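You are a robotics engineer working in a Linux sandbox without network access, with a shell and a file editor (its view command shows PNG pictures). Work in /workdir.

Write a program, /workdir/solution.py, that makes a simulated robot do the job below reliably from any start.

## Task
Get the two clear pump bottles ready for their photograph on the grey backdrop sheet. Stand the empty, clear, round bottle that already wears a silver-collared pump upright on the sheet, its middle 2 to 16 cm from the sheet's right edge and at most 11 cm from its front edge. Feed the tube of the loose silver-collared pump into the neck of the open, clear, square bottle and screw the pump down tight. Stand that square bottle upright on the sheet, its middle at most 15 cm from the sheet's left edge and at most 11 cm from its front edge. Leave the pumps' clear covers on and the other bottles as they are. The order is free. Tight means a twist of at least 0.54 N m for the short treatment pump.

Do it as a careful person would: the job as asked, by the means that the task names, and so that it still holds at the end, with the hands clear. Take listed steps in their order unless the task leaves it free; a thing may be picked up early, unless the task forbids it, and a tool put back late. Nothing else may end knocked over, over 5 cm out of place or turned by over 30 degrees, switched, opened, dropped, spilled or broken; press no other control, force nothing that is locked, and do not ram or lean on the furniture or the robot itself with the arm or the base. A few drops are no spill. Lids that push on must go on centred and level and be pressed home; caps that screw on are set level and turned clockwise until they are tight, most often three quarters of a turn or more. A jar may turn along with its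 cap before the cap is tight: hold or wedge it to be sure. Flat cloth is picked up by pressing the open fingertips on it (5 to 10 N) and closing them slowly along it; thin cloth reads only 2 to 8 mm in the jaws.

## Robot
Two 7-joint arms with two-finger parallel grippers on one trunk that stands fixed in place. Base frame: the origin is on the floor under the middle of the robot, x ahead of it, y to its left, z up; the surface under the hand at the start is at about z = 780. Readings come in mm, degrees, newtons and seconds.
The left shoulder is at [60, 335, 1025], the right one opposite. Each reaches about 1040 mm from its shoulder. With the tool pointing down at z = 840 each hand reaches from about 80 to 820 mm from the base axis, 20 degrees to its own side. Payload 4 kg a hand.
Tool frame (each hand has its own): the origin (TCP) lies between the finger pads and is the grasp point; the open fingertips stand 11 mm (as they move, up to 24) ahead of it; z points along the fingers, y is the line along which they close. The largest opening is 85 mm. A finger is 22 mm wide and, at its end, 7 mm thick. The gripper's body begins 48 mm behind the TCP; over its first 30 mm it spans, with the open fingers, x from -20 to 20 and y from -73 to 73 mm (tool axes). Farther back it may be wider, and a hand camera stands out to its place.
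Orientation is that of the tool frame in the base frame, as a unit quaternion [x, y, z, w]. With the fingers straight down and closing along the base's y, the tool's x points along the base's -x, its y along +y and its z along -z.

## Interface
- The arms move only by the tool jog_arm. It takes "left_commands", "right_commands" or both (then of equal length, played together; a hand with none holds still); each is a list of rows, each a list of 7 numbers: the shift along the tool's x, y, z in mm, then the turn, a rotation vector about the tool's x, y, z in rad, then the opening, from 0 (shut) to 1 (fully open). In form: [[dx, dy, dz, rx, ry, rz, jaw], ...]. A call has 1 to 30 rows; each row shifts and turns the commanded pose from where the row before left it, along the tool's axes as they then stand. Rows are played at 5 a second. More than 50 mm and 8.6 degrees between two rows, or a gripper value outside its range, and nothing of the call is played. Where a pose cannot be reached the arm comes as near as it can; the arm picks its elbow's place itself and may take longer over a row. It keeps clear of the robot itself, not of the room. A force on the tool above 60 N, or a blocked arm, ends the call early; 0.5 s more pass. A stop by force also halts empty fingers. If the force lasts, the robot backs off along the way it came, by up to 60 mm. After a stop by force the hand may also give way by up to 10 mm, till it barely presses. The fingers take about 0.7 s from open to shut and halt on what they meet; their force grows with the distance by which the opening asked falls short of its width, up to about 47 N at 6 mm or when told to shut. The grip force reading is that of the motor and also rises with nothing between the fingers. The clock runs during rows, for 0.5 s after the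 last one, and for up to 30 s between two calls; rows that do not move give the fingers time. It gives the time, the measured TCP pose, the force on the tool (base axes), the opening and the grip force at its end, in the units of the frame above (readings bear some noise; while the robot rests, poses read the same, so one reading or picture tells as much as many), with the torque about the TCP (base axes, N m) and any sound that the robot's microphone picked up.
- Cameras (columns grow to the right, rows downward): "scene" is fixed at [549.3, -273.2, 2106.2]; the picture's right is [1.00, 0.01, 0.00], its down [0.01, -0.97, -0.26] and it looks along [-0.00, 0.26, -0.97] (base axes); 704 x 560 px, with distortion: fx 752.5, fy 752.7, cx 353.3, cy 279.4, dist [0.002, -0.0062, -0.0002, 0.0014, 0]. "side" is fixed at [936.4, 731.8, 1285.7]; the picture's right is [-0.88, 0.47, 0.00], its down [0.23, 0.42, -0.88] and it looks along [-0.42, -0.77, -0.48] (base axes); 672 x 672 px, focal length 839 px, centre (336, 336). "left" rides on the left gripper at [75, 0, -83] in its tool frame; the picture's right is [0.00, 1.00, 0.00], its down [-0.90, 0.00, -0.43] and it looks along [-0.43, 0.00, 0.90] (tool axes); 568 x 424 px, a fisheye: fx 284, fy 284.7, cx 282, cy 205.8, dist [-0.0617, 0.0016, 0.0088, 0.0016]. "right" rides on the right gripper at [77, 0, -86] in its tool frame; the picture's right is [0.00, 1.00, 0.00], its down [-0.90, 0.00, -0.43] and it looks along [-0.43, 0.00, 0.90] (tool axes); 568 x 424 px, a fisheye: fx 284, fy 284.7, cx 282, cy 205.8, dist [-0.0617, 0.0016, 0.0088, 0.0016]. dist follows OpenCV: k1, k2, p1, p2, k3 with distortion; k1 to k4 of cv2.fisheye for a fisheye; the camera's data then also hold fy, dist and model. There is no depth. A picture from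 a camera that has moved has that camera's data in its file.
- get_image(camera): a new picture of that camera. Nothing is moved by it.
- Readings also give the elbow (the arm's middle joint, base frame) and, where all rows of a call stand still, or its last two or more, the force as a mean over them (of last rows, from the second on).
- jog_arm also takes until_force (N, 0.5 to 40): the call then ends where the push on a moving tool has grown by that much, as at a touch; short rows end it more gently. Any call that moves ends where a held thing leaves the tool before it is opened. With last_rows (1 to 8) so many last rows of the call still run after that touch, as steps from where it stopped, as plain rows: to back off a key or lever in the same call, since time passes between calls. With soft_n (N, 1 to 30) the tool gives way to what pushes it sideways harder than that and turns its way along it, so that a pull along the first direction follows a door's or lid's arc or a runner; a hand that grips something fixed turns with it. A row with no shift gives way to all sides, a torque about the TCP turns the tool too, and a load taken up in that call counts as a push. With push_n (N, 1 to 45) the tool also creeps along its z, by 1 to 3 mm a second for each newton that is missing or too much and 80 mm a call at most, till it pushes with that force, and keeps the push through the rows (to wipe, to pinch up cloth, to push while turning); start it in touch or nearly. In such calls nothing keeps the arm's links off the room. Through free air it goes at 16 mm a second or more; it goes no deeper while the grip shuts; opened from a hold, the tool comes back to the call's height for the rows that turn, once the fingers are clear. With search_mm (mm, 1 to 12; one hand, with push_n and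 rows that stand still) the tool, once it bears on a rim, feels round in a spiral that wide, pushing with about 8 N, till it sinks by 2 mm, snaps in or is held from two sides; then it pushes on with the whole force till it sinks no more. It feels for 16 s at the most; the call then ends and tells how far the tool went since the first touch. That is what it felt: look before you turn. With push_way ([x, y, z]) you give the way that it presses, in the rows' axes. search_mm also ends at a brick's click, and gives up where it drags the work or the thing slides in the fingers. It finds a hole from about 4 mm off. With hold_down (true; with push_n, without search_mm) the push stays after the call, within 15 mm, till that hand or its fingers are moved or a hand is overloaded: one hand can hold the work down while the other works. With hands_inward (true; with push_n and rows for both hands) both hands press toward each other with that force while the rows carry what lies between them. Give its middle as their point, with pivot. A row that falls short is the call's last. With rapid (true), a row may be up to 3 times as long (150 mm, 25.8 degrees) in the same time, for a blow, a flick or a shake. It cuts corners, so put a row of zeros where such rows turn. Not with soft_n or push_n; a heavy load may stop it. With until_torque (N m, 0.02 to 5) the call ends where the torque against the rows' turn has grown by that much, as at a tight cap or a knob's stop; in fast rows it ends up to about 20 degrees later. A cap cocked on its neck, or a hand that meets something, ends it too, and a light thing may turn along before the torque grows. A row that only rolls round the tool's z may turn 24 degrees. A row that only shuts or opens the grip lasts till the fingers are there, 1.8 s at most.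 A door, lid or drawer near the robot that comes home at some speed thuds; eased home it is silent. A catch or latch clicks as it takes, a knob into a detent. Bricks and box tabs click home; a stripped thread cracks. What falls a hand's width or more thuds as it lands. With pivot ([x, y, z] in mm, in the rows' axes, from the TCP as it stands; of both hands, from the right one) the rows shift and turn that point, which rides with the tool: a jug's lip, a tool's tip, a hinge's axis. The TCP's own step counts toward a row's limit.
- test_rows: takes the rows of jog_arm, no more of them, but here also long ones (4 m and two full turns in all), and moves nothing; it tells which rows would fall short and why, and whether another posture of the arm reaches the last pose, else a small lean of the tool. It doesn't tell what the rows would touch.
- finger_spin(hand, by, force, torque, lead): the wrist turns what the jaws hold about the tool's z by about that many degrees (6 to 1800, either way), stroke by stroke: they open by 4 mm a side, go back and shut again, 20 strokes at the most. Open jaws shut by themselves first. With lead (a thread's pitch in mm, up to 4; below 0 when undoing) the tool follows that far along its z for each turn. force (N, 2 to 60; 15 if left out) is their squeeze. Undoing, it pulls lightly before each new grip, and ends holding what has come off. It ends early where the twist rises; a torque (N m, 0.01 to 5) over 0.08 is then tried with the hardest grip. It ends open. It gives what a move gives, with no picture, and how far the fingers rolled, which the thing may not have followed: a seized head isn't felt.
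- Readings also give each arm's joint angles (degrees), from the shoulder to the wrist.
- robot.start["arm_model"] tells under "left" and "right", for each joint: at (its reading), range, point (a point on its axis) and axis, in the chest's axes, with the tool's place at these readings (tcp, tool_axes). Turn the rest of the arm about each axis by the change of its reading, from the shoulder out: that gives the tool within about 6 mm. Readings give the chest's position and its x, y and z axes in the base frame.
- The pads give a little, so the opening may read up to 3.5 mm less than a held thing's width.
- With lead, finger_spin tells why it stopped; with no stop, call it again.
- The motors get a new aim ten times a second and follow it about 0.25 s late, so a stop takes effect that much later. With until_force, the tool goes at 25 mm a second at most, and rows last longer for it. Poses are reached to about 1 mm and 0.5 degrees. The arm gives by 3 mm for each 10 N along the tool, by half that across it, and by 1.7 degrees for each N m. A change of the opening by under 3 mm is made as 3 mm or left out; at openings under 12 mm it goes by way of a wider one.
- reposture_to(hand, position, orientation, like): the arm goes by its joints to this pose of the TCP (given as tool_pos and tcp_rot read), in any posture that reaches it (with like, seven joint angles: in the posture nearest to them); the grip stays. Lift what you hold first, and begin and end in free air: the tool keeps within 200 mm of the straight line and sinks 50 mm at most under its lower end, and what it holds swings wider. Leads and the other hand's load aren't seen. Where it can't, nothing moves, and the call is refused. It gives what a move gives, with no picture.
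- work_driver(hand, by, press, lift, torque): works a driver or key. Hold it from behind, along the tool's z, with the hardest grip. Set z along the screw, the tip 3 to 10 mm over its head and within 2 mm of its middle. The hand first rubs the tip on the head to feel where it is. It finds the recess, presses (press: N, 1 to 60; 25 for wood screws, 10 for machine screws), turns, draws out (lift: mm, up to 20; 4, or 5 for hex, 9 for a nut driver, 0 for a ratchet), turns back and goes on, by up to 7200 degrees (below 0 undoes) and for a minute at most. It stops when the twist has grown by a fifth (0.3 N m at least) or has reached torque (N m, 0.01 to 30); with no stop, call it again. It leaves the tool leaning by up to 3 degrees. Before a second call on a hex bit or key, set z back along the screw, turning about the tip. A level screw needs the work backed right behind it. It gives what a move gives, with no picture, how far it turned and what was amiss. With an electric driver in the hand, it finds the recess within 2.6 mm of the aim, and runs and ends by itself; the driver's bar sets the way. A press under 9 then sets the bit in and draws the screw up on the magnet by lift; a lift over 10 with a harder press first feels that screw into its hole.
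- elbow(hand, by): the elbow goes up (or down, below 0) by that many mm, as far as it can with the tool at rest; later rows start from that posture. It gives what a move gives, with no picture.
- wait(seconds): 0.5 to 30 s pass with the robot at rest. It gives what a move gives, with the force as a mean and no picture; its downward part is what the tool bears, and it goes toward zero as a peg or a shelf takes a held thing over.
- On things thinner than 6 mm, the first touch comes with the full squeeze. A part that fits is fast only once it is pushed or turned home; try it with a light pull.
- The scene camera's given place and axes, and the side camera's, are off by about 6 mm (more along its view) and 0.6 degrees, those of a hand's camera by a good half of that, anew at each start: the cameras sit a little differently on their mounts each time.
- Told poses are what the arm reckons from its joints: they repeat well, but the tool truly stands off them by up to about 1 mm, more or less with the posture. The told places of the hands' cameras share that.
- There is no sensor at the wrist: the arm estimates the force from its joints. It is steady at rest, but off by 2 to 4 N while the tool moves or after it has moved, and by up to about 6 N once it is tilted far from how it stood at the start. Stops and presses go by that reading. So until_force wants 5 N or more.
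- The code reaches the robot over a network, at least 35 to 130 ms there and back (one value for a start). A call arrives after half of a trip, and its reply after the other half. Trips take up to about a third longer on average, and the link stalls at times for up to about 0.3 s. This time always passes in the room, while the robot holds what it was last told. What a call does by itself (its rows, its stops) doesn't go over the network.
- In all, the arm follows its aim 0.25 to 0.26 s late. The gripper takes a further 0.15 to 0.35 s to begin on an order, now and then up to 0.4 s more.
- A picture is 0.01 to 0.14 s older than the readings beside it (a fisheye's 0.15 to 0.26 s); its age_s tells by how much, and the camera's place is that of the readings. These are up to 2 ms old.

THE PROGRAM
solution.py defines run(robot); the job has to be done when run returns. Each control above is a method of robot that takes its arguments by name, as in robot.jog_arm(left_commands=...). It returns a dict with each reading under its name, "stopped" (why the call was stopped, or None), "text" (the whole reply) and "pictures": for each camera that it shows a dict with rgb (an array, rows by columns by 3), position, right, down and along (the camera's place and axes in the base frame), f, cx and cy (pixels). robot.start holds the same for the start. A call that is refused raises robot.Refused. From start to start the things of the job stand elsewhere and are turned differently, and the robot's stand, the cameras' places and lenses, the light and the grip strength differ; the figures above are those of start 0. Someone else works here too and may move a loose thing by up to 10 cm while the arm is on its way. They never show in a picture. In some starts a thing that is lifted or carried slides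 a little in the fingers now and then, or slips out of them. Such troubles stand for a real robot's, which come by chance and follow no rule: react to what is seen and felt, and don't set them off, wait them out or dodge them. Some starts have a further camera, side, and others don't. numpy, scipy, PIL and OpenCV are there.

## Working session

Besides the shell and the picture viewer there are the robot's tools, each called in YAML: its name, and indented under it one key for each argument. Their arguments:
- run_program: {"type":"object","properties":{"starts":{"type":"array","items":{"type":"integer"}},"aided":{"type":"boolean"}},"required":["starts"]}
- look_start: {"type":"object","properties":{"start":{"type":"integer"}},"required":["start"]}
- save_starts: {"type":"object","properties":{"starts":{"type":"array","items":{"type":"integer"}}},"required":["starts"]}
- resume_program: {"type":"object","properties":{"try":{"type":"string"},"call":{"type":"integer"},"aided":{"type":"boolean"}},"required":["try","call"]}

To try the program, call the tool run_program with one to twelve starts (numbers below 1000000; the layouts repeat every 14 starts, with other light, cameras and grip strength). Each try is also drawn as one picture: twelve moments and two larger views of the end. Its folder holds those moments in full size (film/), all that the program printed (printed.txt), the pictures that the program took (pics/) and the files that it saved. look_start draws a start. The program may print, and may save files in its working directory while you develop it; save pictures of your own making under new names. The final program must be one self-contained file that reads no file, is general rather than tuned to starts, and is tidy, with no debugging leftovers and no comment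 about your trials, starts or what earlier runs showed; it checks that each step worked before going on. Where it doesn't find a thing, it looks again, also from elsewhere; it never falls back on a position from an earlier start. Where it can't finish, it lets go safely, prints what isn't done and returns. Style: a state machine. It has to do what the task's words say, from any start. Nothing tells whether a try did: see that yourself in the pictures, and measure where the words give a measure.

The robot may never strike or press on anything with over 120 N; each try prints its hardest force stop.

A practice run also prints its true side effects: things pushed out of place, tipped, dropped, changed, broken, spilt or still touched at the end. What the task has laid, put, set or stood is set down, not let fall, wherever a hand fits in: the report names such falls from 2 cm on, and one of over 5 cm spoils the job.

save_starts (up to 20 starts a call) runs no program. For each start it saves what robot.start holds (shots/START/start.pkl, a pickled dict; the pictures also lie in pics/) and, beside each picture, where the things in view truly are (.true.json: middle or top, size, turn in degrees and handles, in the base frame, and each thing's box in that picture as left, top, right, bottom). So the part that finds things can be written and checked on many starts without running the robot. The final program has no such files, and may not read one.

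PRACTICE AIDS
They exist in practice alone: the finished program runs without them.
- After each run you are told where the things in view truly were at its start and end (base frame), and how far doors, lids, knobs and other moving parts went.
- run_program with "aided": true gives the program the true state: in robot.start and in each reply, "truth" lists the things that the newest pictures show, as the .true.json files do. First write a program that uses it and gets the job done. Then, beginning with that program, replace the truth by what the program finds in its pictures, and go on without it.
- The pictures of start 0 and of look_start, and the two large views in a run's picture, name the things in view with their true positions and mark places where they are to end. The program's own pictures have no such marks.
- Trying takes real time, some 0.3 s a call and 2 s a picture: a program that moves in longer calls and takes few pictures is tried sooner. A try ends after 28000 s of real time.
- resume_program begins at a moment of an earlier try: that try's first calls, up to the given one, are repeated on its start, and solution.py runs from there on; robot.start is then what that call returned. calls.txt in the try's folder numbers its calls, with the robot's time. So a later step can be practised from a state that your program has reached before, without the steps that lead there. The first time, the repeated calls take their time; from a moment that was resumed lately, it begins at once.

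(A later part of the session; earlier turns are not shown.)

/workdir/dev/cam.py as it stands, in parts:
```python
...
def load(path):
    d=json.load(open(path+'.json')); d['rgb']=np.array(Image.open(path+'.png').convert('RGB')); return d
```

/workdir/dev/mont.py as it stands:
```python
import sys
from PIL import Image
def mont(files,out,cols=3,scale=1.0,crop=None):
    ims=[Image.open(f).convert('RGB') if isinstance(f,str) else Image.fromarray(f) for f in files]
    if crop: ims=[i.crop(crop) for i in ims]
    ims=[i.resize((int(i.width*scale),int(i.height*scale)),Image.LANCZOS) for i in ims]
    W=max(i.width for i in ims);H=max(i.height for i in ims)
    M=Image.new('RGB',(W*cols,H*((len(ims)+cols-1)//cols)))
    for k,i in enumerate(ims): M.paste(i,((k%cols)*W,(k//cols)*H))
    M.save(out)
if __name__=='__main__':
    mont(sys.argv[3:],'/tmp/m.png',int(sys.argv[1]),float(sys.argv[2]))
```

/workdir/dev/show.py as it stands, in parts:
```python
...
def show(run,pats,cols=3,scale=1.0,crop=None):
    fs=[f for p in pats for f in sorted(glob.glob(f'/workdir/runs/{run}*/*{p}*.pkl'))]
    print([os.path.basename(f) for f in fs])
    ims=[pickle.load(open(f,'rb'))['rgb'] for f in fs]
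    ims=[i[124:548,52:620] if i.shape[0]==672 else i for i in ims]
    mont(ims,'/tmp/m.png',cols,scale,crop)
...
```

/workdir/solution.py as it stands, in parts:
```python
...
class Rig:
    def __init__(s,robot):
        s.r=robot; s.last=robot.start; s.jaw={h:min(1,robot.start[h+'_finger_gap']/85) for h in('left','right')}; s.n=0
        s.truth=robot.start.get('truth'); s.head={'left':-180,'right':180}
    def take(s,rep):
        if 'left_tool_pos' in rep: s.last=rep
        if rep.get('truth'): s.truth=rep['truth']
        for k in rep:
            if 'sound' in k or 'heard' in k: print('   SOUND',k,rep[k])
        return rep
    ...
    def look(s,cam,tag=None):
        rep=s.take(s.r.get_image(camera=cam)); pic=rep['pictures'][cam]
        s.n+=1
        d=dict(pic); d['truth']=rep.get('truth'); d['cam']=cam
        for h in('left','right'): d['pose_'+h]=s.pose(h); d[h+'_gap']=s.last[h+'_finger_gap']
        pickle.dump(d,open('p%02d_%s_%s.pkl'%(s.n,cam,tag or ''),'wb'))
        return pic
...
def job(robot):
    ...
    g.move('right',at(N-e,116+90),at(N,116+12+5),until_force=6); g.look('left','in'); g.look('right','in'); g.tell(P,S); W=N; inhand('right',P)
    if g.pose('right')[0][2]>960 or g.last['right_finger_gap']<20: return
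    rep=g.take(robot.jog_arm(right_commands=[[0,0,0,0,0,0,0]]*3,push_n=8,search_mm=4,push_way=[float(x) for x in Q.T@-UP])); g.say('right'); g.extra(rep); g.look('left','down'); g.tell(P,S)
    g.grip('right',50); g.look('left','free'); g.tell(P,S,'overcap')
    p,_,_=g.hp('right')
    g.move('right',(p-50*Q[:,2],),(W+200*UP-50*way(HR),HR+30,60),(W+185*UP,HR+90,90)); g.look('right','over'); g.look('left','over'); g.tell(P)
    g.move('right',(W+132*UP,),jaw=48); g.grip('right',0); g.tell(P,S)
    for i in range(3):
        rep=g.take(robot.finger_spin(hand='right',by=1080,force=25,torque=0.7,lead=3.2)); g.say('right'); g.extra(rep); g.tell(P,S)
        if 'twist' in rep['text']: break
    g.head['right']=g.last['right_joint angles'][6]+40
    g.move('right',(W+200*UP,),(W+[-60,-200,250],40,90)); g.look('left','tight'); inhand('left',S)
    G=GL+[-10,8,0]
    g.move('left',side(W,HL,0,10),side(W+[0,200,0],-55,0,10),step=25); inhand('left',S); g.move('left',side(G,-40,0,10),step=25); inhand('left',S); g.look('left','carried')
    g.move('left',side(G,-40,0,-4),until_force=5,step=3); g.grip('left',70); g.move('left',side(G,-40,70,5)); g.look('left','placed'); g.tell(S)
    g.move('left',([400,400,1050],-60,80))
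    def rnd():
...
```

View /tmp/m.png

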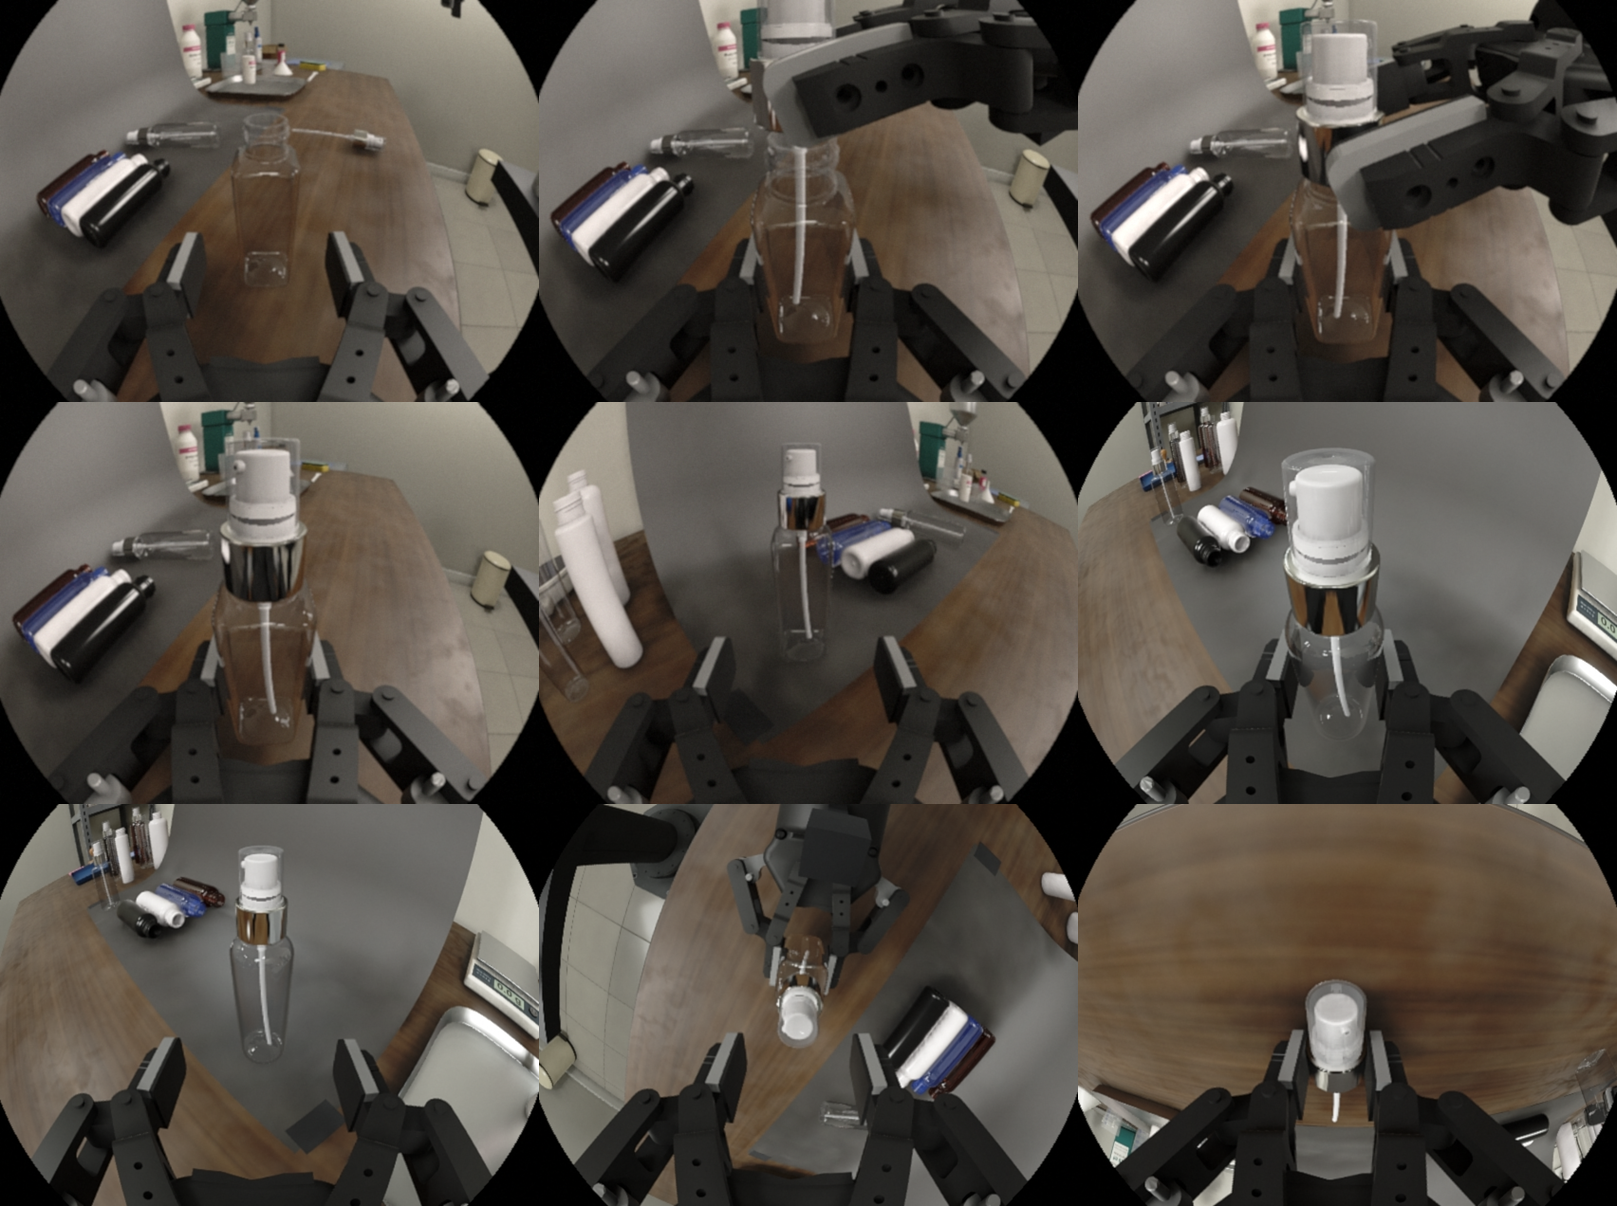

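```bash
mkdir -p /workdir/src; cd /workdir/src; cat > a_head.py <<'E'
"""Ready two clear pump bottles for their photograph.

The left hand holds the square bottle while the right one feeds the pump's tube into its neck and
screws the pump down; then both bottles are stood on the backdrop sheet. A state machine leads
through the steps. Its hub is a survey of the table, to which every setback returns.

Lengths are in mm and angles in degrees, in the base frame unless said otherwise.
"""
import math
from collections import namedtuple

import cv2
import numpy as np
from scipy import ndimage
from scipy.spatial.transform import Rotation

UP = np.array([0.0, 0.0, 1.0])
TABLE = 780.0

# What wears a pump. Along its axis a thing is measured from the middle of the silver collar:
# it ends `length` below that and is gripped at `grip`, where the jaws read `gap`.
Kind = namedtuple('Kind', 'name radius length grip gap')
PUMP = Kind('loose pump', 13.5, 103.0, 2.0, 26.7)
ROUND = Kind('round bottle', 19.0, 119.8, -47.0, 35.4)
SQUARE = Kind('square bottle', 18.0, 110.7, -47.0, 36.5)
COVER_TOP = 37.3        # above the middle of the collar
NECK_TOP = 116.0        # of the open square bottle, above its foot

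Pose = namedtuple('Pose', 'pos heading pitch')      # of a tool; see tool_axes
Thing = namedtuple('Thing', 'kind collar axis')     # the axis points to the cover
Bottle = namedtuple('Bottle', 'foot yaw')           # the open square bottle, standing


class Setback(Exception):
    """A step did not work out."""


# ---------------------------------------------------------------------------------- geometry

def way(heading):
    """The level unit vector (or vectors) of a heading."""
    angle = np.radians(heading)
    return np.stack([np.cos(angle), np.sin(angle), np.zeros_like(angle)], -1)


def heading_of(vector):
    return math.degrees(math.atan2(vector[1], vector[0]))


def nearest(angle, to, period=360.0):
    """The angle, changed by whole periods to come nearest to another."""
    return angle - period * round((angle - to) / period)


def unit(vectors):
    return vectors / (np.linalg.norm(vectors, axis=-1, keepdims=True) + 1e-9)


def apart(a, b):
    """The distance between points as seen from above."""
    return np.linalg.norm((np.asarray(a) - b)[..., :2], axis=-1)


def on_table(point):
    return np.array([point[0], point[1], TABLE])


def span(reach, step):
    return np.arange(-reach, reach + 1e-6, step)


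def grid(*axes):
    """Every combination of the axes' values, one to a row."""
    return np.stack(np.meshgrid(*axes, indexing='ij'), -1).reshape(-1, len(axes))


def tool_axes(heading, pitch):
    """A tool's x, y and z as columns. The fingers point along the heading, pitched down
    (90: straight down), and close level; the camera is above them or on the heading's side."""
    sin, cos = math.sin(math.radians(pitch)), math.cos(math.radians(pitch))
    x, z = way(heading) * sin + UP * cos, way(heading) * cos - UP * sin
    return np.column_stack([x, np.cross(z, x), z])


def shifted(pose, by):
    return pose._replace(pos=pose.pos + by)


def backed(pose, distance):
    """The pose drawn back along its fingers."""
    return shifted(pose, -distance * tool_axes(pose.heading, pose.pitch)[:, 2])


def holding(point, offset, heading, pitch):
    """The pose in which the tool's point `offset` is at `point`."""
    return Pose(point - tool_axes(heading, pitch) @ offset, heading, pitch)


E
cat > c_hand.py <<'E'
# ------------------------------------------------------------------------------------- hands

class Rig:
    """The robot and its latest readings."""

    def __init__(self, robot):
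        self.robot = robot
        self.readings = robot.start

    def call(self, tool, **arguments):
        try:
            reply = getattr(self.robot, tool)(**arguments)
        except self.robot.Refused as refusal:
            raise Setback(f'{tool} was refused: {refusal}') from refusal
        if 'left_tool_pos' in reply:
            self.readings = reply
        return reply

    def picture(self, camera):
        return self.call('get_image', camera=camera)['pictures'][camera]


class Hand:
    """One arm with its gripper and camera."""

    OPEN = 85.0
    SAFE_HEIGHT = TABLE + 215.0
    WRIST = 309.5               # behind the TCP
    REACH = (295.0, 705.0)      # of the wrist from the shoulder
    # The room that the hand takes behind its fingers: lowest and highest tool coordinates.
    BODY = (((-40, -73, -95), (40, 73, -35)), ((-54, -50, -330), (97, 50, -85)))

    def __init__(self, rig, side):
        self.rig, self.side = rig, side
        self.sign = 1 if side == 'left' else -1
        self.shoulder = np.array([60.0, 335.0 * self.sign, 1025.0])
        self.turned = -180.0 * self.sign        # the heading, counted through whole turns
        self.jaw = self.OPEN
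        self.load = None
        picture = rig.robot.start['pictures'].get(side) or rig.picture(side)
        self.mount = mount_error(View(picture), self.pos, self.axes)

    def reading(self, name):
        return self.rig.readings[f'{self.side}_{name}']

    @property
    def pos(self):
        return np.array(self.reading('tool_pos'), float)

    @property
    def axes(self):
        return Rotation.from_quat(self.reading('tcp_rot')).as_matrix()

    @property
    def pose(self):
        _, y, z = self.axes.T
        heading = nearest(heading_of(y) + 90, self.turned)
        return Pose(self.pos, heading, math.degrees(math.atan2(-z[2], z @ way(heading))))

    def wound(self, heading):
        """The same heading within the wrist's range of turns."""
        return nearest(heading, -30.0 * self.sign)

    def reaches(self, pose):
        distance = np.linalg.norm(backed(pose, self.WRIST).pos - self.shoulder)
        return self.REACH[0] < distance < self.REACH[1] and abs(pose.heading + 30 * self.sign) < 167

    def fits(self, pose, jaw, obstacles):
        """Whether the open hand keeps clear of the obstacles' points on its way to the pose."""
        fingers = ((-11, -jaw / 2 - 14, -95), (11, jaw / 2 + 14, 22))
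        local = (obstacles - pose.pos) @ tool_axes(pose.heading, pose.pitch)
        return not any(np.all((local > np.subtract(low, 4)) & (local < np.add(high, 4)), 1).any()
                       for low, high in (fingers, *self.BODY))

    def look(self):
        return View(self.rig.picture(self.side), self.axes @ self.mount)

    def jog(self, steps, **options):
        """Plays rows of shift and turn with the present opening; returns why they were stopped."""
        rows = [[*map(float, step), self.jaw / self.OPEN] for step in steps]
        for first in range(0, len(rows), 30):
            commands = {f'{self.side}_commands': rows[first:first + 30]}
            stopped = self.rig.call('jog_arm', **commands, **options)['stopped']
            self.turned = self.pose.heading
            if stopped:
                return stopped
        return None

    def steps(self, poses, stride):
        steps, here, axes = [], self.pose, self.axes
        for pose in poses:
            turn = np.subtract(pose[1:], here[1:])
            count = math.ceil(max(np.linalg.norm(pose.pos - here.pos) / stride,
                                  np.linalg.norm(turn) / 8.0, 1))
            for done in range(1, count + 1):
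                new = tool_axes(*(here[1:] + turn * done / count))
                steps.append([*(pose.pos - here.pos) @ axes / count,
                              *Rotation.from_matrix(axes.T @ new).as_rotvec()])
                axes = new
            here = pose
        return steps

    def move(self, *poses, stride=40.0, jaw=None):
        """Goes through the poses in free air, at most `stride` a row."""
        if jaw is not None:
            self.jaw = jaw
        steps = self.steps(poses, stride) + [[0] * 6]
        for first in range(0, len(steps), 20):
            stopped = self.jog(steps[first:first + 20])
            self.check_load()
            if stopped:
                raise Setback(f'the {self.side} hand was {stopped}')
        if np.linalg.norm(self.pos - poses[-1].pos) > 6:
            raise Setback(f'the {self.side} hand fell short')

    def feel(self, *poses, force=6.0, stride=5.0):
        """Goes slowly through the poses; returns whether a touch ended that."""
        stopped = self.jog(self.steps(poses, stride), until_force=force)
        self.check_load()
        return stopped is not None

    def lifted(self, pose):
        return pose._replace(pos=np.array([*pose.pos[:2], max(pose.pos[2], self.SAFE_HEIGHT)]))

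    def travel(self, pose, jaw=None):
        """Goes to a pose; unless that is close by, over everything that stands on the table."""
        here = self.pose
        close = apart(here.pos, pose.pos) < 25 and abs(here.heading - pose.heading) < 20
        self.move(*([] if close else [self.lifted(here), self.lifted(pose)]), pose, jaw=jaw)

    def grasp(self, kind, gap=None):
        """Shuts the jaws and makes sure that they hold something of the right width."""
        self.jaw = 0.0
        self.jog([[0] * 6])
        if abs(self.reading('finger_gap') - (gap or kind.gap)) > 3:
            raise Setback(f'the {self.side} hand missed the {kind.name}')
        self.load = kind

    def check_load(self):
        if self.load and self.reading('finger_gap') < 15:
            lost, self.load = self.load, None
            raise Setback(f'the {lost.name} slipped out of the {self.side} hand')

    def release(self, jaw):
        self.load, self.jaw = None, jaw
        self.jog([[0] * 6])

    def set_down(self, pose, jaw, spare=18.0):
        """Lowers the load until the table bears it, about at the pose, and lets it go."""
        if not self.feel(shifted(pose, -spare * UP), force=5.0, stride=3.0):
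            raise Setback(f'the {self.load.name} did not meet the table')
        self.release(jaw)


E
cat > d_job.py <<'E'
# --------------------------------------------------------------------------------------- job

HOLD_HEADING = -70.0    # of the left hand on the square bottle
FEED_HEADING = 30.0     # of the right hand on the pump
PICK_PITCH = 110.0      # what is picked up lying at this pitch stands upright at 90 less
PICK_HEIGHT = 27.0      # of the TCP over the table, with the fingertips just clear of it


def outline(thing):
    """Points all over a thing."""
    if isinstance(thing, Bottle):
        thing = Thing(SQUARE, thing.foot + (NECK_TOP - COVER_TOP) * UP, UP)
    across = unit(np.cross(thing.axis, [0.01, 0.0, 1.0]))
    along, angle = grid(np.arange(COVER_TOP, -thing.kind.length - 5, -10), span(np.pi, np.pi / 6)).T
    radius = np.where((along < -15) & (thing.kind == PUMP), 3.0, thing.kind.radius)
    radius = radius * (1.35 if thing.kind == SQUARE else 1.0)
    return (thing.collar + np.outer(along, thing.axis) + np.outer(radius * np.cos(angle), across)
            + np.outer(radius * np.sin(angle), np.cross(thing.axis, across)))


def grip_point(thing):
    return thing.collar + thing.kind.grip * thing.axis


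def lying_grasp(point, heading, pitch):
    """The pose whose fingers point through a low point and end just above the table."""
    rise = TABLE + PICK_HEIGHT - point[2]
    return backed(Pose(point, heading, pitch), rise / math.sin(math.radians(pitch)))


def is_standing(thing):
    return thing.axis[2] > 0.9


class Job:
    """The state machine: each state is a method that returns the next one."""

    MOST_SETBACKS = 12
    MOST_STATES = 120

    def __init__(self, robot):
        self.rig = Rig(robot)
        self.left, self.right = Hand(self.rig, 'left'), Hand(self.rig, 'right')
        self.sheet = None
        self.seen = {}          # by kind; the square bottle is a Bottle until it wears its pump
        self.clutter = np.zeros((0, 3))
        self.screwed = False
        self.kind = None        # what the present step is about
        self.neck = None        # of the square bottle while it is held
        self.backdrop = None    # the left camera's view of that, without the pump
        self.offset = None      # the load's grip point in the tool frame

    def run(self):
        state, setbacks = self.survey, 0
        for _ in range(self.MOST_STATES):
            try:
                state = state()
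            except Setback as setback:
                print(f'{state.__name__}: {setback}')
                state, setbacks = self.let_go, setbacks + 1
            if state is None:
                print('Both bottles stand ready on the sheet.')
                return
            if setbacks > self.MOST_SETBACKS:
                break
        self.give_up()

    # Looking and deciding

    def survey(self):
        views = self.overview()
        self.sheet = self.sheet or find_sheet(views)
        if self.sheet is None:
            raise Setback('the sheet is not in sight')
        self.seen = find_things(views, self.sheet, self.screwed)
        self.clutter = find_clutter(views, self.sheet, self.seen)
        if not self.screwed:
            self.need(SQUARE)
            return self.fetch_square if self.pump_is_handy(self.need(PUMP)) else self.move_lying
        for kind in (SQUARE, ROUND):
            thing = self.need(kind)
            if not is_standing(thing):
                return self.stand_lying if self.upright_grasp(thing) else self.move_lying
            if not self.in_place(thing):
                return self.move_standing
        return None

    def overview(self):
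        """Near and far views of the table from both hands."""
        views = []
        for hand, y in ((self.left, 140.0), (self.right, -180.0)):
            heading = nearest(0.0, np.clip(hand.pose.heading, -180, 180), 180)
            for lean in (0, 20):
                pitch = 102 + lean if heading else 62 - lean
                hand.travel(holding(np.array([490.0, y, TABLE + 380]), CAMERA, heading, pitch),
                            jaw=Hand.OPEN)
                views.append(hand.look())
        return views

    def need(self, kind):
        self.kind = kind
        if self.seen.get(kind) is None:
            raise Setback(f'the {kind.name} is not in sight')
        return self.seen[kind]

    def obstacles(self, but):
        others = [outline(thing) for kind, thing in self.seen.items() if thing and kind != but]
        return np.vstack([self.clutter, *others])

    def headroom(self, kind, start, end, margin):
        """How far a thing must be lifted to pass over whatever is near its way."""
        points = self.obstacles(kind)
        near = apart(points[:, None], np.linspace(start, end, 40)).min(1) < margin
        return 8.0 + points[near, 2].max(initial=TABLE) - TABLE

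    def work_spot(self):
        return np.array([min(self.sheet.front - 100, 570.0), 30.0, TABLE])

    def goal(self, kind):
        edge = self.sheet.left - 77 if kind == SQUARE else self.sheet.right + 90
        return np.array([self.sheet.front + 55, edge, TABLE])

    def in_place(self, thing):
        x, y, _ = thing.collar
        inward = self.sheet.left - y if thing.kind == SQUARE else y - self.sheet.right
        return 27 < x - self.sheet.front < 98 and 33 < inward < 138

    def upright_grasp(self, thing):
        """The hand and pose that can turn a lying thing upright, if there are such."""
        hand = self.left if thing.kind == SQUARE else self.right
        pose = lying_grasp(grip_point(thing), hand.wound(heading_of(thing.axis)), PICK_PITCH)
        if hand.reaches(backed(pose, 40)) and hand.fits(pose, 60, self.obstacles(thing.kind)):
            return hand, pose
        return None

    def any_grasp(self, thing):
        """The steepest grasp on a lying thing that a hand has reach and room for."""
        hands = (self.left, self.right) if thing.kind == SQUARE else (self.right, self.left)
        obstacles = self.obstacles(thing.kind)
        for hand in hands:
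            for pitch in range(90, 29, -5):
                for turn in (0, 180):
                    heading = hand.wound(heading_of(thing.axis) + turn)
                    pose = lying_grasp(grip_point(thing), heading, pitch)
                    if hand.reaches(backed(pose, 30)) and hand.fits(pose, 60, obstacles):
                        return hand, pose
        return None

    def pump_is_handy(self, pump):
        """Whether the right hand can take the pump while the left one is at the work spot."""
        plan = self.upright_grasp(pump)
        if plan is None:
            return False
        across = np.cross(pump.axis, UP)
        corners = [pump.collar + along * pump.axis + aside * across
                   for along, aside in ((-110, 0), (-20, 72), (-20, -72), (160, 60), (160, -60))]
        return max(corner[1] for corner in corners) < self.work_spot()[1] - 40

    # The open square bottle

    def top_grasp(self, bottle):
        heading = nearest(bottle.yaw, -145, 90)
        for lean in sorted(span(40, 10), key=abs):
            pose = Pose(bottle.foot + 88 * UP, heading, 90 + lean)
            if self.left.reaches(backed(pose, 62)):
                return pose
        raise Setback('the square bottle is out of reach')

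    def carry_square(self, spot):
        """Stands the open bottle on a spot, its faces square to the holding hand's heading."""
        hand, bottle = self.left, self.seen[SQUARE]
        for _ in range(5):
            hand.travel(backed(self.top_grasp(bottle), 62), jaw=70)
            before, bottle = bottle, find_square([hand.look()], bottle.foot, 130)
            if bottle is None:
                raise Setback('the square bottle is not where it was')
            if apart(before.foot, bottle.foot) < 12:
                break
        grasp = self.top_grasp(bottle)
        hand.move(backed(grasp, 62), backed(grasp, 40))
        if hand.feel(grasp, force=8):
            raise Setback('something is in the way to the square bottle')
        hand.grasp(SQUARE)
        lift = self.headroom(SQUARE, bottle.foot, spot, 35) * UP
        rest = Pose(spot + 88 * UP, HOLD_HEADING - 90, grasp.pitch)
        hand.move(shifted(grasp, lift), shifted(rest, lift), shifted(rest, 8 * UP), stride=20)
        hand.set_down(rest, 70)
        self.seen[SQUARE] = Bottle(on_table(hand.pos), HOLD_HEADING)
        hand.move(shifted(rest, 75 * UP))

    def fetch_square(self):
        self.carry_square(self.work_spot())
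        return self.hold_square

    def hold_square(self):
        hand, foot = self.left, self.seen[SQUARE].foot
        ahead = way(HOLD_HEADING)
        grasp = Pose(foot - 5 * ahead + 55 * UP, HOLD_HEADING, 10.0)
        hand.move(Pose(foot - 70 * ahead + 170 * UP, HOLD_HEADING, 60.0),
                  shifted(grasp, 15 * UP - 50 * ahead), jaw=70)
        if not square_is_at(hand.look(), self.seen[SQUARE]):
            raise Setback('the square bottle has left the work spot')
        hand.move(grasp)
        hand.grasp(SQUARE)
        across = hand.axes[:, 1]
        self.neck = on_table(foot + across * (across @ (hand.pos - foot))) + NECK_TOP * UP
        self.backdrop = hand.look()
        return self.fetch_pump

    # Lying things

    def pick_lying(self, kind, planner):
        """Looks closely at a lying thing and grips it; returns the hand and its pose."""
        thing = self.seen[kind]
        for _ in range(5):
            plan = planner(thing)
            if plan is None:
                raise Setback(f'the {kind.name} lies out of reach')
            hand, grasp = plan
            hand.travel(self.viewpoint(hand, thing, grasp), jaw=60)
            before, thing = thing, find_lying([hand.look()], kind, thing.collar, 130)
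            if thing is None:
                raise Setback(f'the {kind.name} is not where it was')
            if apart(before.collar, thing.collar) < 15 and before.axis @ thing.axis > 0.97:
                break
        self.seen[kind], plan = thing, planner(thing)
        if plan is None or plan[0] is not hand:
            raise Setback(f'the {kind.name} lies out of reach')
        grasp = plan[1]
        hand.move(backed(grasp, 60), backed(grasp, 32))
        if hand.feel(grasp, force=8):
            raise Setback(f'something is in the way to the {kind.name}')
        hand.grasp(kind)
        self.offset = (grip_point(thing) - grasp.pos) @ tool_axes(*grasp[1:]) * [1, 0, 1]
        return hand, grasp

    @staticmethod
    def viewpoint(hand, thing, grasp):
        """A pose on the way to the grasp from which the camera sees all of the thing."""
        middle = thing.collar - 25 * thing.axis
        for pitch in range(int(min(grasp.pitch, 90)), 14, -5):
            sight = way(grasp.heading) * math.tan(math.radians(82 - pitch)) - UP
            pose = holding(middle - 200 * unit(sight), CAMERA, grasp.heading, pitch)
            if hand.reaches(pose):
                return pose
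        return backed(grasp, 90)

    def move_lying(self):
        """Lays a thing where its hand can take it the right way."""
        kind = self.kind
        if self.any_grasp(self.seen[kind]) is None and not self.screwed:
            return self.make_room
        hand, grasp = self.pick_lying(kind, self.any_grasp)
        start, side = grip_point(self.seen[kind]), 1 if kind == SQUARE else -1
        spots = [np.array([self.work_spot()[0] - 15, side * y, start[2]]) for y in (170, 230, 110, 290)]
        rests = [lying_grasp(spot, -20.0 * hand.sign, grasp.pitch) for spot in spots]
        free = [rest for rest in rests if hand.reaches(rest)
                and self.headroom(kind, rest.pos - [110, 0, 0], rest.pos + [90, 0, 0], 70) < 10]
        rest = (free or rests)[0]
        lift = (4 + self.headroom(kind, start, rest.pos, 35)) * UP
        hand.move(shifted(grasp, lift), shifted(rest, lift), shifted(rest, 12 * UP), stride=25)
        hand.set_down(rest, 60)
        hand.move(shifted(rest, 60 * UP))
        return self.survey

    def make_room(self):
        """Takes the open square bottle away from the pump."""
        pump, x = self.seen[PUMP].collar, self.work_spot()[0]
        self.carry_square(np.array([x, pump[1] + (200 if pump[1] < 120 else -200), TABLE]))
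        return self.survey

    # The pump

    def fetch_pump(self):
        planner = lambda pump: self.upright_grasp(pump) if self.pump_is_handy(pump) else None
        hand, grasp = self.pick_lying(PUMP, planner)
        hand.look()
        hand.move(shifted(grasp, 60 * UP),
                  Pose(self.neck + [0, -120, 135], FEED_HEADING + 20, PICK_PITCH - 90))
        return self.feed_tube

    def pump_at(self, collar):
        """The right hand's pose that brings the pump's collar to a point, upright."""
        return holding(collar + PUMP.grip * UP, self.offset, FEED_HEADING, PICK_PITCH - 90)

    def feed_tube(self):
        hand, tip = self.right, -PUMP.length * UP       # the tube's tip, from the collar
        for height in (16, 6, 6, 6, 6):
            aim = self.neck + height * UP
            hand.move(self.pump_at(aim - tip))
            seen = find_tip(self.left.look(), self.backdrop, hand.look(), aim)
            if seen is None:
                raise Setback('the tip of the tube is not in sight')
            tip = tip + seen - aim
            if height < 10 and apart(seen, aim) < 2.5:
                break
        hand.move(self.pump_at(aim - tip))
        length = -tip[2]
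        if hand.feel(self.pump_at(self.neck - 14 * UP - tip),
                     self.pump_at(self.neck + (length - PUMP.length + 16) * UP)):
            raise Setback('the tube did not go into the neck')
        self.left.look(); hand.look()
        down = [float(value) for value in -UP @ hand.axes]
        hand.jog([[0] * 6] * 3, push_n=8, search_mm=4, push_way=down)
        hand.release(50)
        hand.move(backed(hand.pose, 50),
                  Pose(self.neck + 85 * UP - 50 * way(FEED_HEADING), FEED_HEADING + 30, 60.0),
                  Pose(self.neck + 70 * UP, FEED_HEADING + 90, 90.0))
        return self.screw

    def screw(self):
        hand = self.right
        above = Pose(self.neck + 70 * UP, FEED_HEADING + 90, 90.0)
        hand.move(above)
        height = pump_height(self.left.look(), self.neck)
        if height is None:
            raise Setback('the pump does not sit on the neck')
        hand.move(shifted(above, (height - 59) * UP), jaw=48)
        hand.grasp(PUMP)
        hand.load = None
        for _ in range(2):
            reply = self.rig.call('finger_spin', hand='right', by=1080, force=25, torque=0.7, lead=3.2)
            hand.turned = hand.pose.heading
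            if reply['stopped']:
                break
        hand.release(48)
        hand.move(shifted(hand.pose, 70 * UP))
        height = pump_height(self.left.look(), self.neck)
        if 'twist' not in (reply['stopped'] or '') or height is None or height > 2.5:
            raise Setback('the pump is not tight')
        self.screwed = True
        hand.move(Pose(self.neck + [-60, -200, 135], 20.0, 90.0))
        return self.stand_square

    # Standing bottles

    def stand_square(self):
        hand, goal, here = self.left, self.goal(SQUARE), self.left.pose
        offset = (on_table(self.neck) - here.pos) @ tool_axes(*here[1:])
        corner = np.array([self.neck[0], goal[1] - 20, TABLE])
        lift = max(self.headroom(SQUARE, self.neck, corner, 35), 12) * UP
        rest = holding(goal, offset, -40.0, here.pitch)
        hand.move(shifted(here, lift), holding(corner + lift, offset, -55.0, here.pitch),
                  shifted(rest, lift), stride=22)
        hand.look()
        self.leave_standing(hand, rest)
        return self.survey

    @staticmethod
    def leave_standing(hand, rest):
        hand.set_down(rest, 70)
        hand.move(shifted(hand.pose, 15 * UP - 70 * way(rest.heading)))
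        hand.look()

    def stand_lying(self):
        kind = self.kind
        hand, grasp = self.pick_lying(kind, self.upright_grasp)
        hand.look()
        heading = -45.0 * hand.sign
        rest = holding(self.goal(kind) + (kind.length + kind.grip) * UP, self.offset,
                       heading, PICK_PITCH - 90)
        hand.move(shifted(grasp, 70 * UP), shifted(rest, 30 * UP - 40 * way(heading)),
                  shifted(rest, 16 * UP))
        hand.look()
        self.leave_standing(hand, rest)
        return self.survey

    def move_standing(self):
        """Carries a standing pump bottle to its place by the collar."""
        kind = self.kind
        thing, goal = self.seen[kind], self.goal(kind) + kind.length * UP
        hand = self.left if kind == SQUARE else self.right
        heading = heading_of(thing.collar - hand.shoulder)
        offset = np.array([0.0, 0.0, 8.0])
        for _ in range(5):
            hand.travel(backed(holding(thing.collar, offset, heading, 30.0), 75), jaw=70)
            before, thing = thing, find_standing([hand.look()], kind, thing.collar, 130)
            if thing is None:
                raise Setback(f'the {kind.name} is not where it was')
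            if apart(before.collar, thing.collar) < 12:
                break
        grasp = holding(thing.collar, offset, heading, 30.0)
        hand.move(backed(grasp, 60), grasp)
        hand.grasp(kind, PUMP.gap)
        lift = self.headroom(kind, thing.collar, goal, 35) * UP
        rest = holding(goal, offset, heading_of(goal - hand.shoulder), 30.0)
        hand.move(shifted(grasp, lift), shifted(rest, lift), shifted(rest, 8 * UP), stride=22)
        self.leave_standing(hand, rest)
        return self.survey

    # Setbacks

    def let_go(self):
        """Sets down whatever is held and takes both hands up."""
        self.rig.call('wait', seconds=1.5)
        for hand in (self.right, self.left):
            if hand.load:
                hand.feel(shifted(hand.pose, -60 * UP))
            hand.release(70)
            hand.move(hand.lifted(hand.pose))
        return self.survey

    def give_up(self):
        try:
            self.let_go()
        except Setback as setback:
            print(f'let_go: {setback}')
        print('Not done.')


def run(robot):
    Job(robot).run()
E
cat > b_view.py <<'E'
# ------------------------------------------------------------------------------------ seeing

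CAMERA = np.array([76.0, 0.0, -84.0])       # in the tool frame
Sheet = namedtuple('Sheet', 'front left right')


class View:
    """A picture and the camera that took it."""

    def __init__(self, picture, shift=(0, 0, 0)):
        self.rgb = np.asarray(picture['rgb'], np.float32)
        self.pos = np.add(picture['position'], shift)
        self.axes = np.column_stack([picture['right'], picture['down'], picture['along']])
        self.focal = np.array([picture['f'], picture.get('fy', picture['f'])])
        self.centre = np.array([picture['cx'], picture['cy']])
        self.fisheye = picture.get('model') == 'fisheye'
        self.dist = np.array(picture.get('dist', [0.0] * 5))
        self.white = np.log(cv2.GaussianBlur(self.rgb.min(2), (0, 0), 0.7) + 20)

    def project(self, points):
        """Columns and rows of points."""
        local = (points - self.pos) @ self.axes
        if self.fisheye:
            radius = np.hypot(local[..., 0], local[..., 1]) + 1e-9
            angle = np.arctan2(radius, local[..., 2])
            scale = angle * np.polyval([*self.dist[3::-1], 1], angle ** 2) / radius
        else:
            radius = np.hypot(local[..., 0], local[..., 1]) / local[..., 2]
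            scale = np.polyval([*self.dist[1::-1], 1], radius ** 2) / local[..., 2]
        return local[..., :2] * scale[..., None] * self.focal + self.centre

    def at(self, points, layer=None):
        """A layer's values (by default the whiteness) where the points show."""
        pixels = self.project(points)
        return ndimage.map_coordinates(self.white if layer is None else layer,
                                       [pixels[..., 1], pixels[..., 0]], order=1, mode='nearest')


def climb(score, start, *stages):
    """The best parameters and their score, by ever finer grids of (reach, step) per parameter."""
    for stage in stages:
        trials = start + grid(*[span(reach, step) for reach, step in stage])
        scores = score(trials)
        start = trials[scores.argmax()]
    return start, scores.max()


def mount_error(view, pos, axes):
    """How far a hand's camera sits off its told place, from the light edges of the open pads."""
    points, inward = [], []
    for side in (-1, 1):
        for z in np.linspace(-20, 7, 10):
            points += [[11, side * 44.2, z], [11, side * 49.75, z]]
            inward += [[0, side, 0], [0, -side, 0]]
        for y in np.linspace(45.5, 48.5, 6):
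            points.append([11, side * y, 8.9])
            inward.append([0, 0, -1.5])

    def contrast(shifts, width):
        edges, step = np.array(points) - shifts[:, None], width * np.array(inward)
        return (view.at(pos + (edges + step) @ axes.T) - view.at(pos + (edges - step) @ axes.T)).mean(1)

    rough, _ = climb(lambda shifts: contrast(shifts, 1.4), np.zeros(3), [(14, 1.4)] * 3)
    return climb(lambda shifts: contrast(shifts, 0.6), rough, [(1.5, 0.3)] * 3, [(0.3, 0.1)] * 3)[0]


def tube_end(view, layer, origin, along, across, reach):
    """Where a light tube ends in the plane of `along` (up the tube) and `across`, and how plainly."""
    def score(trials):
        tips = origin + trials[:, :1] * along + trials[:, 1:2] * across
        ways = along + trials[:, 2:] * across

        def mean(stations, aside=0.0):
            points = tips[:, None] + np.array(stations)[:, None] * ways[:, None] + aside * across
            return view.at(points, layer).mean(1)

        shaft = [1.5, 3.5, 5.5, 8, 10.5]
        ridge = (mean(shaft, -0.8) + mean(shaft, 0.8)) / 2 - np.maximum(mean(shaft, -3.2), mean(shaft, 3.2))
        return ridge + np.minimum(ridge, mean([0.7, 1.5, 2.5]) - mean([-0.7, -1.5, -2.5]))

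    best, strength = climb(score, np.zeros(3), [(reach[0], 1), (reach[1], 1), (0.3, 0.15)],
                           [(1, 0.25), (1, 0.25), (0.1, 0.05)])
    return origin + best[0] * along + best[1] * across, strength


def find_tip(beside, backdrop, above, aim):
    """The tube's tip near `aim`: the holding hand's camera tells its height and how far it is to
    the side, from what has changed since the backdrop view; the feeding hand's tells the rest."""
    change = np.log(cv2.GaussianBlur(beside.rgb, (0, 0), 1) + 20)
    change -= np.log(cv2.GaussianBlur(backdrop.rgb, (0, 0), 1) + 20)
    change = np.abs(change - np.median(change, (0, 1))).max(2)
    side = unit(beside.axes[:, 0] * [1, 1, 0])
    first, plain = tube_end(beside, change, aim, UP, side, (16, 22))
    ahead = np.cross(UP, unit(above.axes[:, 0] * [1, 1, 0]))
    second, plainer = tube_end(above, None, first, ahead, np.cross(ahead, UP), (8, 12))
    LOG('tip', np.round(first - aim, 1), np.round(second - aim, 1), round(plain, 2), round(plainer, 2))
    if plain < 0.1 or plainer < 0.4:
        return None
    sight = unit(first - beside.pos)
    across = np.cross(ahead, UP)
    return first + sight * ((second - first) @ across) / (sight @ across)


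E
cat > z_aid.py <<'E'


# ======== development harness
import pickle, time
_log = open('log.txt', 'w'); _rig = [None]; _truth = {}; _n = [0]; _state = ['start']; _job = [None]; _notes = []
NAMES = {PUMP: 'short treatment pump', ROUND: 'round bottle', SQUARE: 'square bottle'}
def LOG(*a): print(*a, file=_log, flush=True)
def NOTE(*a):
    LOG('!!', *a); _notes.append(' '.join(map(str, a)))
def true_thing(kind):
    t = _truth[NAMES[kind]]; c = np.array(t['centre'], float)
    tilt = math.radians(t['tilt']); axis = way(t['yaw'] - 90.) * math.sin(tilt) + UP * math.cos(tilt)
    if kind == PUMP and 'overcap' in _truth: axis = unit(np.array(_truth['overcap']['centre']) - c)
    if kind == SQUARE and t['tilt'] > 45: axis = unit(np.array(_truth['overcap']['centre']) - c)
    if t['tilt'] > 70: axis = unit(axis * [1, 1, 0])
    return Thing(kind, c + axis * {PUMP: 42.3, ROUND: 57.3, SQUARE: 52.7}[kind], axis)
def true_square():
    t = _truth['square bottle']; return Bottle(on_table(t['centre']), t['yaw'])
_call = Rig.call; _prev = {}
def call(self, tool, **a):
    rep = _call(self, tool, **a); r = self.readings; job = _job[0]
    for t in rep.get('truth') or []: _truth[t['name']] = t
    if tool == 'get_image':
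        _n[0] += 1; d = dict(rep['pictures'][a['camera']]); d['truth'] = dict(_truth); d['cam'] = a['camera']; d['fresh'] = [t['name'] for t in rep.get('truth') or []]
        if job:
            for h in (job.left, job.right): d['pose_' + h.side] = (h.pos, h.axes); d['mount_' + h.side] = h.mount; d['gap_' + h.side] = h.reading('finger_gap')
            d['neck'] = job.neck; d['screwed'] = job.screwed
        pickle.dump(d, open('p%03d_%s_%s.pkl' % (_n[0], _state[0], a['camera']), 'wb')); LOG('  pic', _n[0], a['camera']); return rep
    if job:
        for h in (job.left, job.right):
            if h.side + '_commands' in a or a.get('hand') == h.side:
                p = h.pose
                LOG('t%.0f' % r['time'], h.side[0], p.pos, round(p.heading), round(p.pitch), 'F', h.reading('force'), 'gap', h.reading('finger_gap'), 'J', np.round(h.reading('joint angles')).astype(int).tolist(), (rep['stopped'] or '')[:90], rep.get('heard') or '', rep.get('fingers rolled') or '')
        for kind, name in NAMES.items():
            if name not in _truth: continue
            t = _truth[name]; c = np.array(t['centre'], float)
            h = [h for h in (job.right, job.left) if h.load == kind]
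            if h:
                h = h[0]; now = (h.side, (c - h.pos) @ h.axes); LOG('      in hand', name, np.round(now[1], 1), t['yaw'], t['tilt'])
            else: now = (None, c)
            old = _prev.get(name)
            if old and old[0] == now[0] and np.linalg.norm(old[1] - now[1]) > 2.5 and not (kind == PUMP and (job.screwed or _state[0] == 'screw')):
                NOTE('t%.0f' % r['time'], _state[0], 'SLID' if now[0] else 'MOVED', name, np.round(now[1] - old[1]), 'now', t['centre'], t['yaw'], t['tilt'], 'hands', [int(np.linalg.norm(x.pos - (c if now[0] else old[1]))) for x in (job.left, job.right)])
            _prev[name] = now
    return rep
Rig.call = call
def _wrap(name):
    f = getattr(Job, name)
    def g(self):
        _state[0] = name; _job[0] = self; LOG('== ' + name)
        try: return f(self)
        except Setback as e: NOTE('t%.0f' % self.rig.readings['time'], name, 'SETBACK', str(e)[:110]); raise
    g.__name__ = name; setattr(Job, name, g)
for _s in 'survey fetch_square hold_square move_lying make_room fetch_pump feed_tube screw stand_square stand_lying move_standing let_go'.split(): _wrap(_s)
def run(robot):
    for t in robot.start.get('truth') or []: _truth[t['name']] = t
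    import io, contextlib, traceback
    out = io.StringIO()
    try:
        with contextlib.redirect_stdout(out): Job(robot).run()
    except Exception: print(traceback.format_exc()[-900:])
    for n in _notes[:9]: print(n)
    print(out.getvalue().strip().split('\n')[-1], 't=%.0f' % _job[0].rig.readings['time'])
E
cat > y_truth.py <<'E'


def find_sheet(views):
    l, r = _truth["backdrop's left end"]['top'], _truth["backdrop's right end"]['top']
    return Sheet(l[0] - 55, l[1] + 77, r[1] - 90)
def find_things(views, sheet, screwed):
    _job[0].rig.picture('scene')
    return {SQUARE: true_thing(SQUARE), ROUND: true_thing(ROUND)} if screwed else {SQUARE: true_square(), ROUND: true_thing(ROUND), PUMP: true_thing(PUMP)}
def find_clutter(views, sheet, seen): return np.zeros((0, 3))
def find_square(views, around, reach): return true_square()
def square_is_at(view, bottle): return apart(true_square().foot, bottle.foot) < 8
def find_lying(views, kind, around, reach): return true_thing(kind)
def find_standing(views, kind, around, reach): return true_thing(kind)
def pump_height(view, neck):
    t = _truth[NAMES[PUMP]]; LOG('pump', t['centre'], t['tilt'])
    return t['centre'][2] - 848.4 if apart(t['centre'], neck) < 8 else None
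Job.MOST_SETBACKS = 4
E
cat a_head.py b_view.py c_hand.py d_job.py y_truth.py z_aid.py > ../solution.py
cat > /tmp/t.py <<'E'
import pickle,glob,os
os.chdir('/tmp'); exec(open('/workdir/solution.py').read())
def LOG(*a): print(*a)
for run in ['009_start1','009_start3','009_start8']:
    st=pickle.load(open('/workdir/shots/%s/start.pkl'%run.split('start')[1],'rb'))
    M={h:mount_error(View(st['pictures'][h]),np.array(st[h+'_tool_pos']),Rotation.from_quat(st[h+'_tcp_rot']).as_matrix()) for h in('left','right')}; print(M)
    def V(tag):
        d=pickle.load(open(glob.glob(f'/workdir/runs/{run}/*_{tag}.pkl')[0],'rb')); return View(d,d['pose_'+d['cam']][1]@M[d['cam']]),d
    l,d=V('left_tip'); c=np.array([t for t in d['truth'] if t['name']=='square bottle'][0]['centre'])+[0,0,58+12]
    t=time.time(); print(find_tip(l,V('left_held')[0],V('right_tip')[0],c)-c,time.time()-t)
E
python3 /tmp/t.py
```

```text
{'left': array([ 2.5, -1.4, -7. ]), 'right': array([ 1.2,  4.6, -1. ])}
tip [-1.6 -0.6 13.8] [ 5.   2.9 13.8] 0.6 1.6
[-1.57447305 -0.8309735  13.72755569] 0.12588858604431152
{'left': array([ 2.2,  1.9, -1.1]), 'right': array([-2.7,  5.3,  6.5])}
tip [ 2.8  1.  -2. ] [ 2.4  5.7 -2. ] 1.01 1.85
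[ 1.00380746  4.89608428 -0.77500367] 0.12599468231201172
{'left': array([ 0.6,  1.8, -3. ]), 'right': array([ 1.1,  0.7, -3.9])}
tip [1.9 0.7 5. ] [1.  3.7 5. ] 0.59 1.95
[0.73631063 3.49060828 5.53660078] 0.11593365669250488
```

```bash
cd /workdir/src; cat >> /tmp/t.py <<'E'
    b=V('left_held')[0]
    change = np.log(cv2.GaussianBlur(l.rgb, (0, 0), 1) + 20)-np.log(cv2.GaussianBlur(b.rgb, (0, 0), 1) + 20)
    change = np.abs(change - np.median(change, (0, 1))).max(2)
    cv2.imwrite('/tmp/c%s.png'%run[-1],np.clip(change[:200,190:390]*800,0,255).astype(np.uint8))
E
python3 /tmp/t.py >/dev/null; cd ../dev; python3 mont.py 3 2 /tmp/c1.png /tmp/c3.png /tmp/c8.png
```

```text
(no output)
```

View /tmp/m.png

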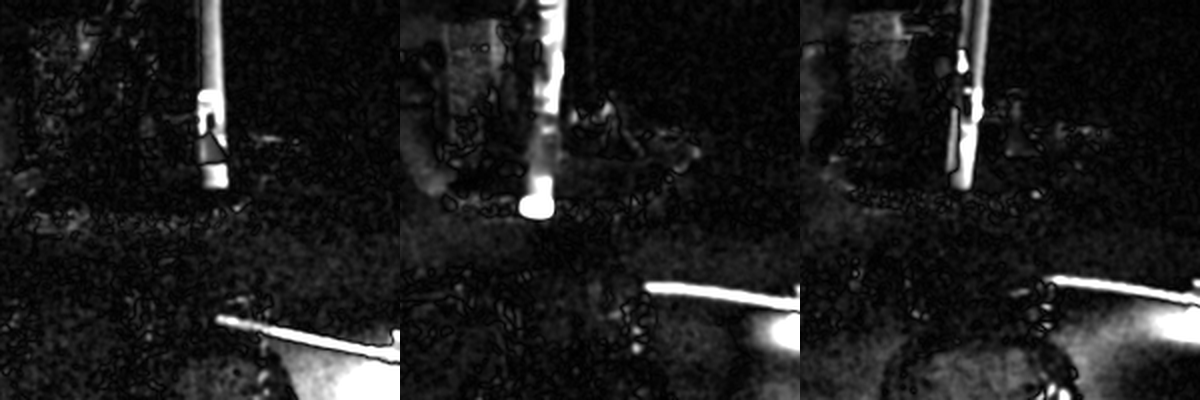

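```bash
cd /workdir/src; python3 - <<'E'
s=open('b_view.py').read()
s=s.replace("""        return ridge + np.minimum(ridge, mean([0.7, 1.5, 2.5]) - mean([-0.7, -1.5, -2.5]))
""","""        return np.minimum(ridge, mean([0.7, 1.5, 2.5]) - mean([-0.7, -1.5, -3, -4.5])) + 0.15 * ridge
""")
s=s.replace("change = np.abs(change - np.median(change, (0, 1))).max(2)","change = np.minimum(np.abs(change - np.median(change, (0, 1))).max(2) / 0.2, 1)")
s=s.replace("tube_end(above, None, first,","tube_end(above, np.exp(above.white) / 200, first,")
s=s.replace("if plain < 0.1 or plainer < 0.4:","if plain < 0.25 or plainer < 0.15:")
open('b_view.py','w').write(s)
E
cat a_head.py b_view.py c_hand.py d_job.py y_truth.py z_aid.py > ../solution.py; python3 /tmp/t.py
```

```text
{'left': array([ 2.5, -1.4, -7. ]), 'right': array([ 1.2,  4.6, -1. ])}
tip [-1.6 -0.6 14.2] [-6.   1.5 14.2] 0.87 0.58
[-2.84378096  3.34159893 14.58451991] 0.11754274368286133
{'left': array([ 2.2,  1.9, -1.1]), 'right': array([-2.7,  5.3,  6.5])}
tip [ 2.6  0.9 -1.2] [ 2.2  5.6 -1.2] 0.78 0.76
[ 0.78092735  4.81662081 -0.06510673] 0.11513137817382812
{'left': array([ 0.6,  1.8, -3. ]), 'right': array([ 1.1,  0.7, -3.9])}
tip [1.9 0.7 0.5] [2.5 4.5 0.5] 0.95 0.77
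[0.73631063 3.49060828 1.20771996] 0.11658906936645508
```

```bash
cd /workdir/src; python3 - <<'E'
s=open('b_view.py').read()
s=s.replace("""        return np.minimum(ridge, mean([0.7, 1.5, 2.5]) - mean([-0.7, -1.5, -3, -4.5])) + 0.15 * ridge
""","""        beyond = (mean([-0.7, -1.5]) + np.maximum(mean([-2.5, -4]), mean([-6, -8, -10]))) / 2
        return np.minimum(ridge, mean([0.7, 1.5, 2.5]) - beyond) + 0.15 * ridge
""")
open('b_view.py','w').write(s)
E
cat a_head.py b_view.py c_hand.py d_job.py y_truth.py z_aid.py > ../solution.py; python3 /tmp/t.py
```

```text
{'left': array([ 2.5, -1.4, -7. ]), 'right': array([ 1.2,  4.6, -1. ])}
tip [-2.6 -0.9  2.5] [-3.   4.9  2.5] 0.81 0.56
[-4.10198136  4.26729101  3.70012432] 0.13825178146362305
{'left': array([ 2.2,  1.9, -1.1]), 'right': array([-2.7,  5.3,  6.5])}
tip [ 2.6  0.9 -1.2] [ 2.2  5.6 -1.2] 0.78 0.75
[ 0.78092735  4.81662081 -0.06510673] 0.12473130226135254
{'left': array([ 0.6,  1.8, -3. ]), 'right': array([ 1.1,  0.7, -3.9])}
tip [1.9 0.7 0.5] [2.5 4.5 0.5] 0.95 0.77
[0.73631063 3.49060828 1.20771996] 0.14166259765625
```

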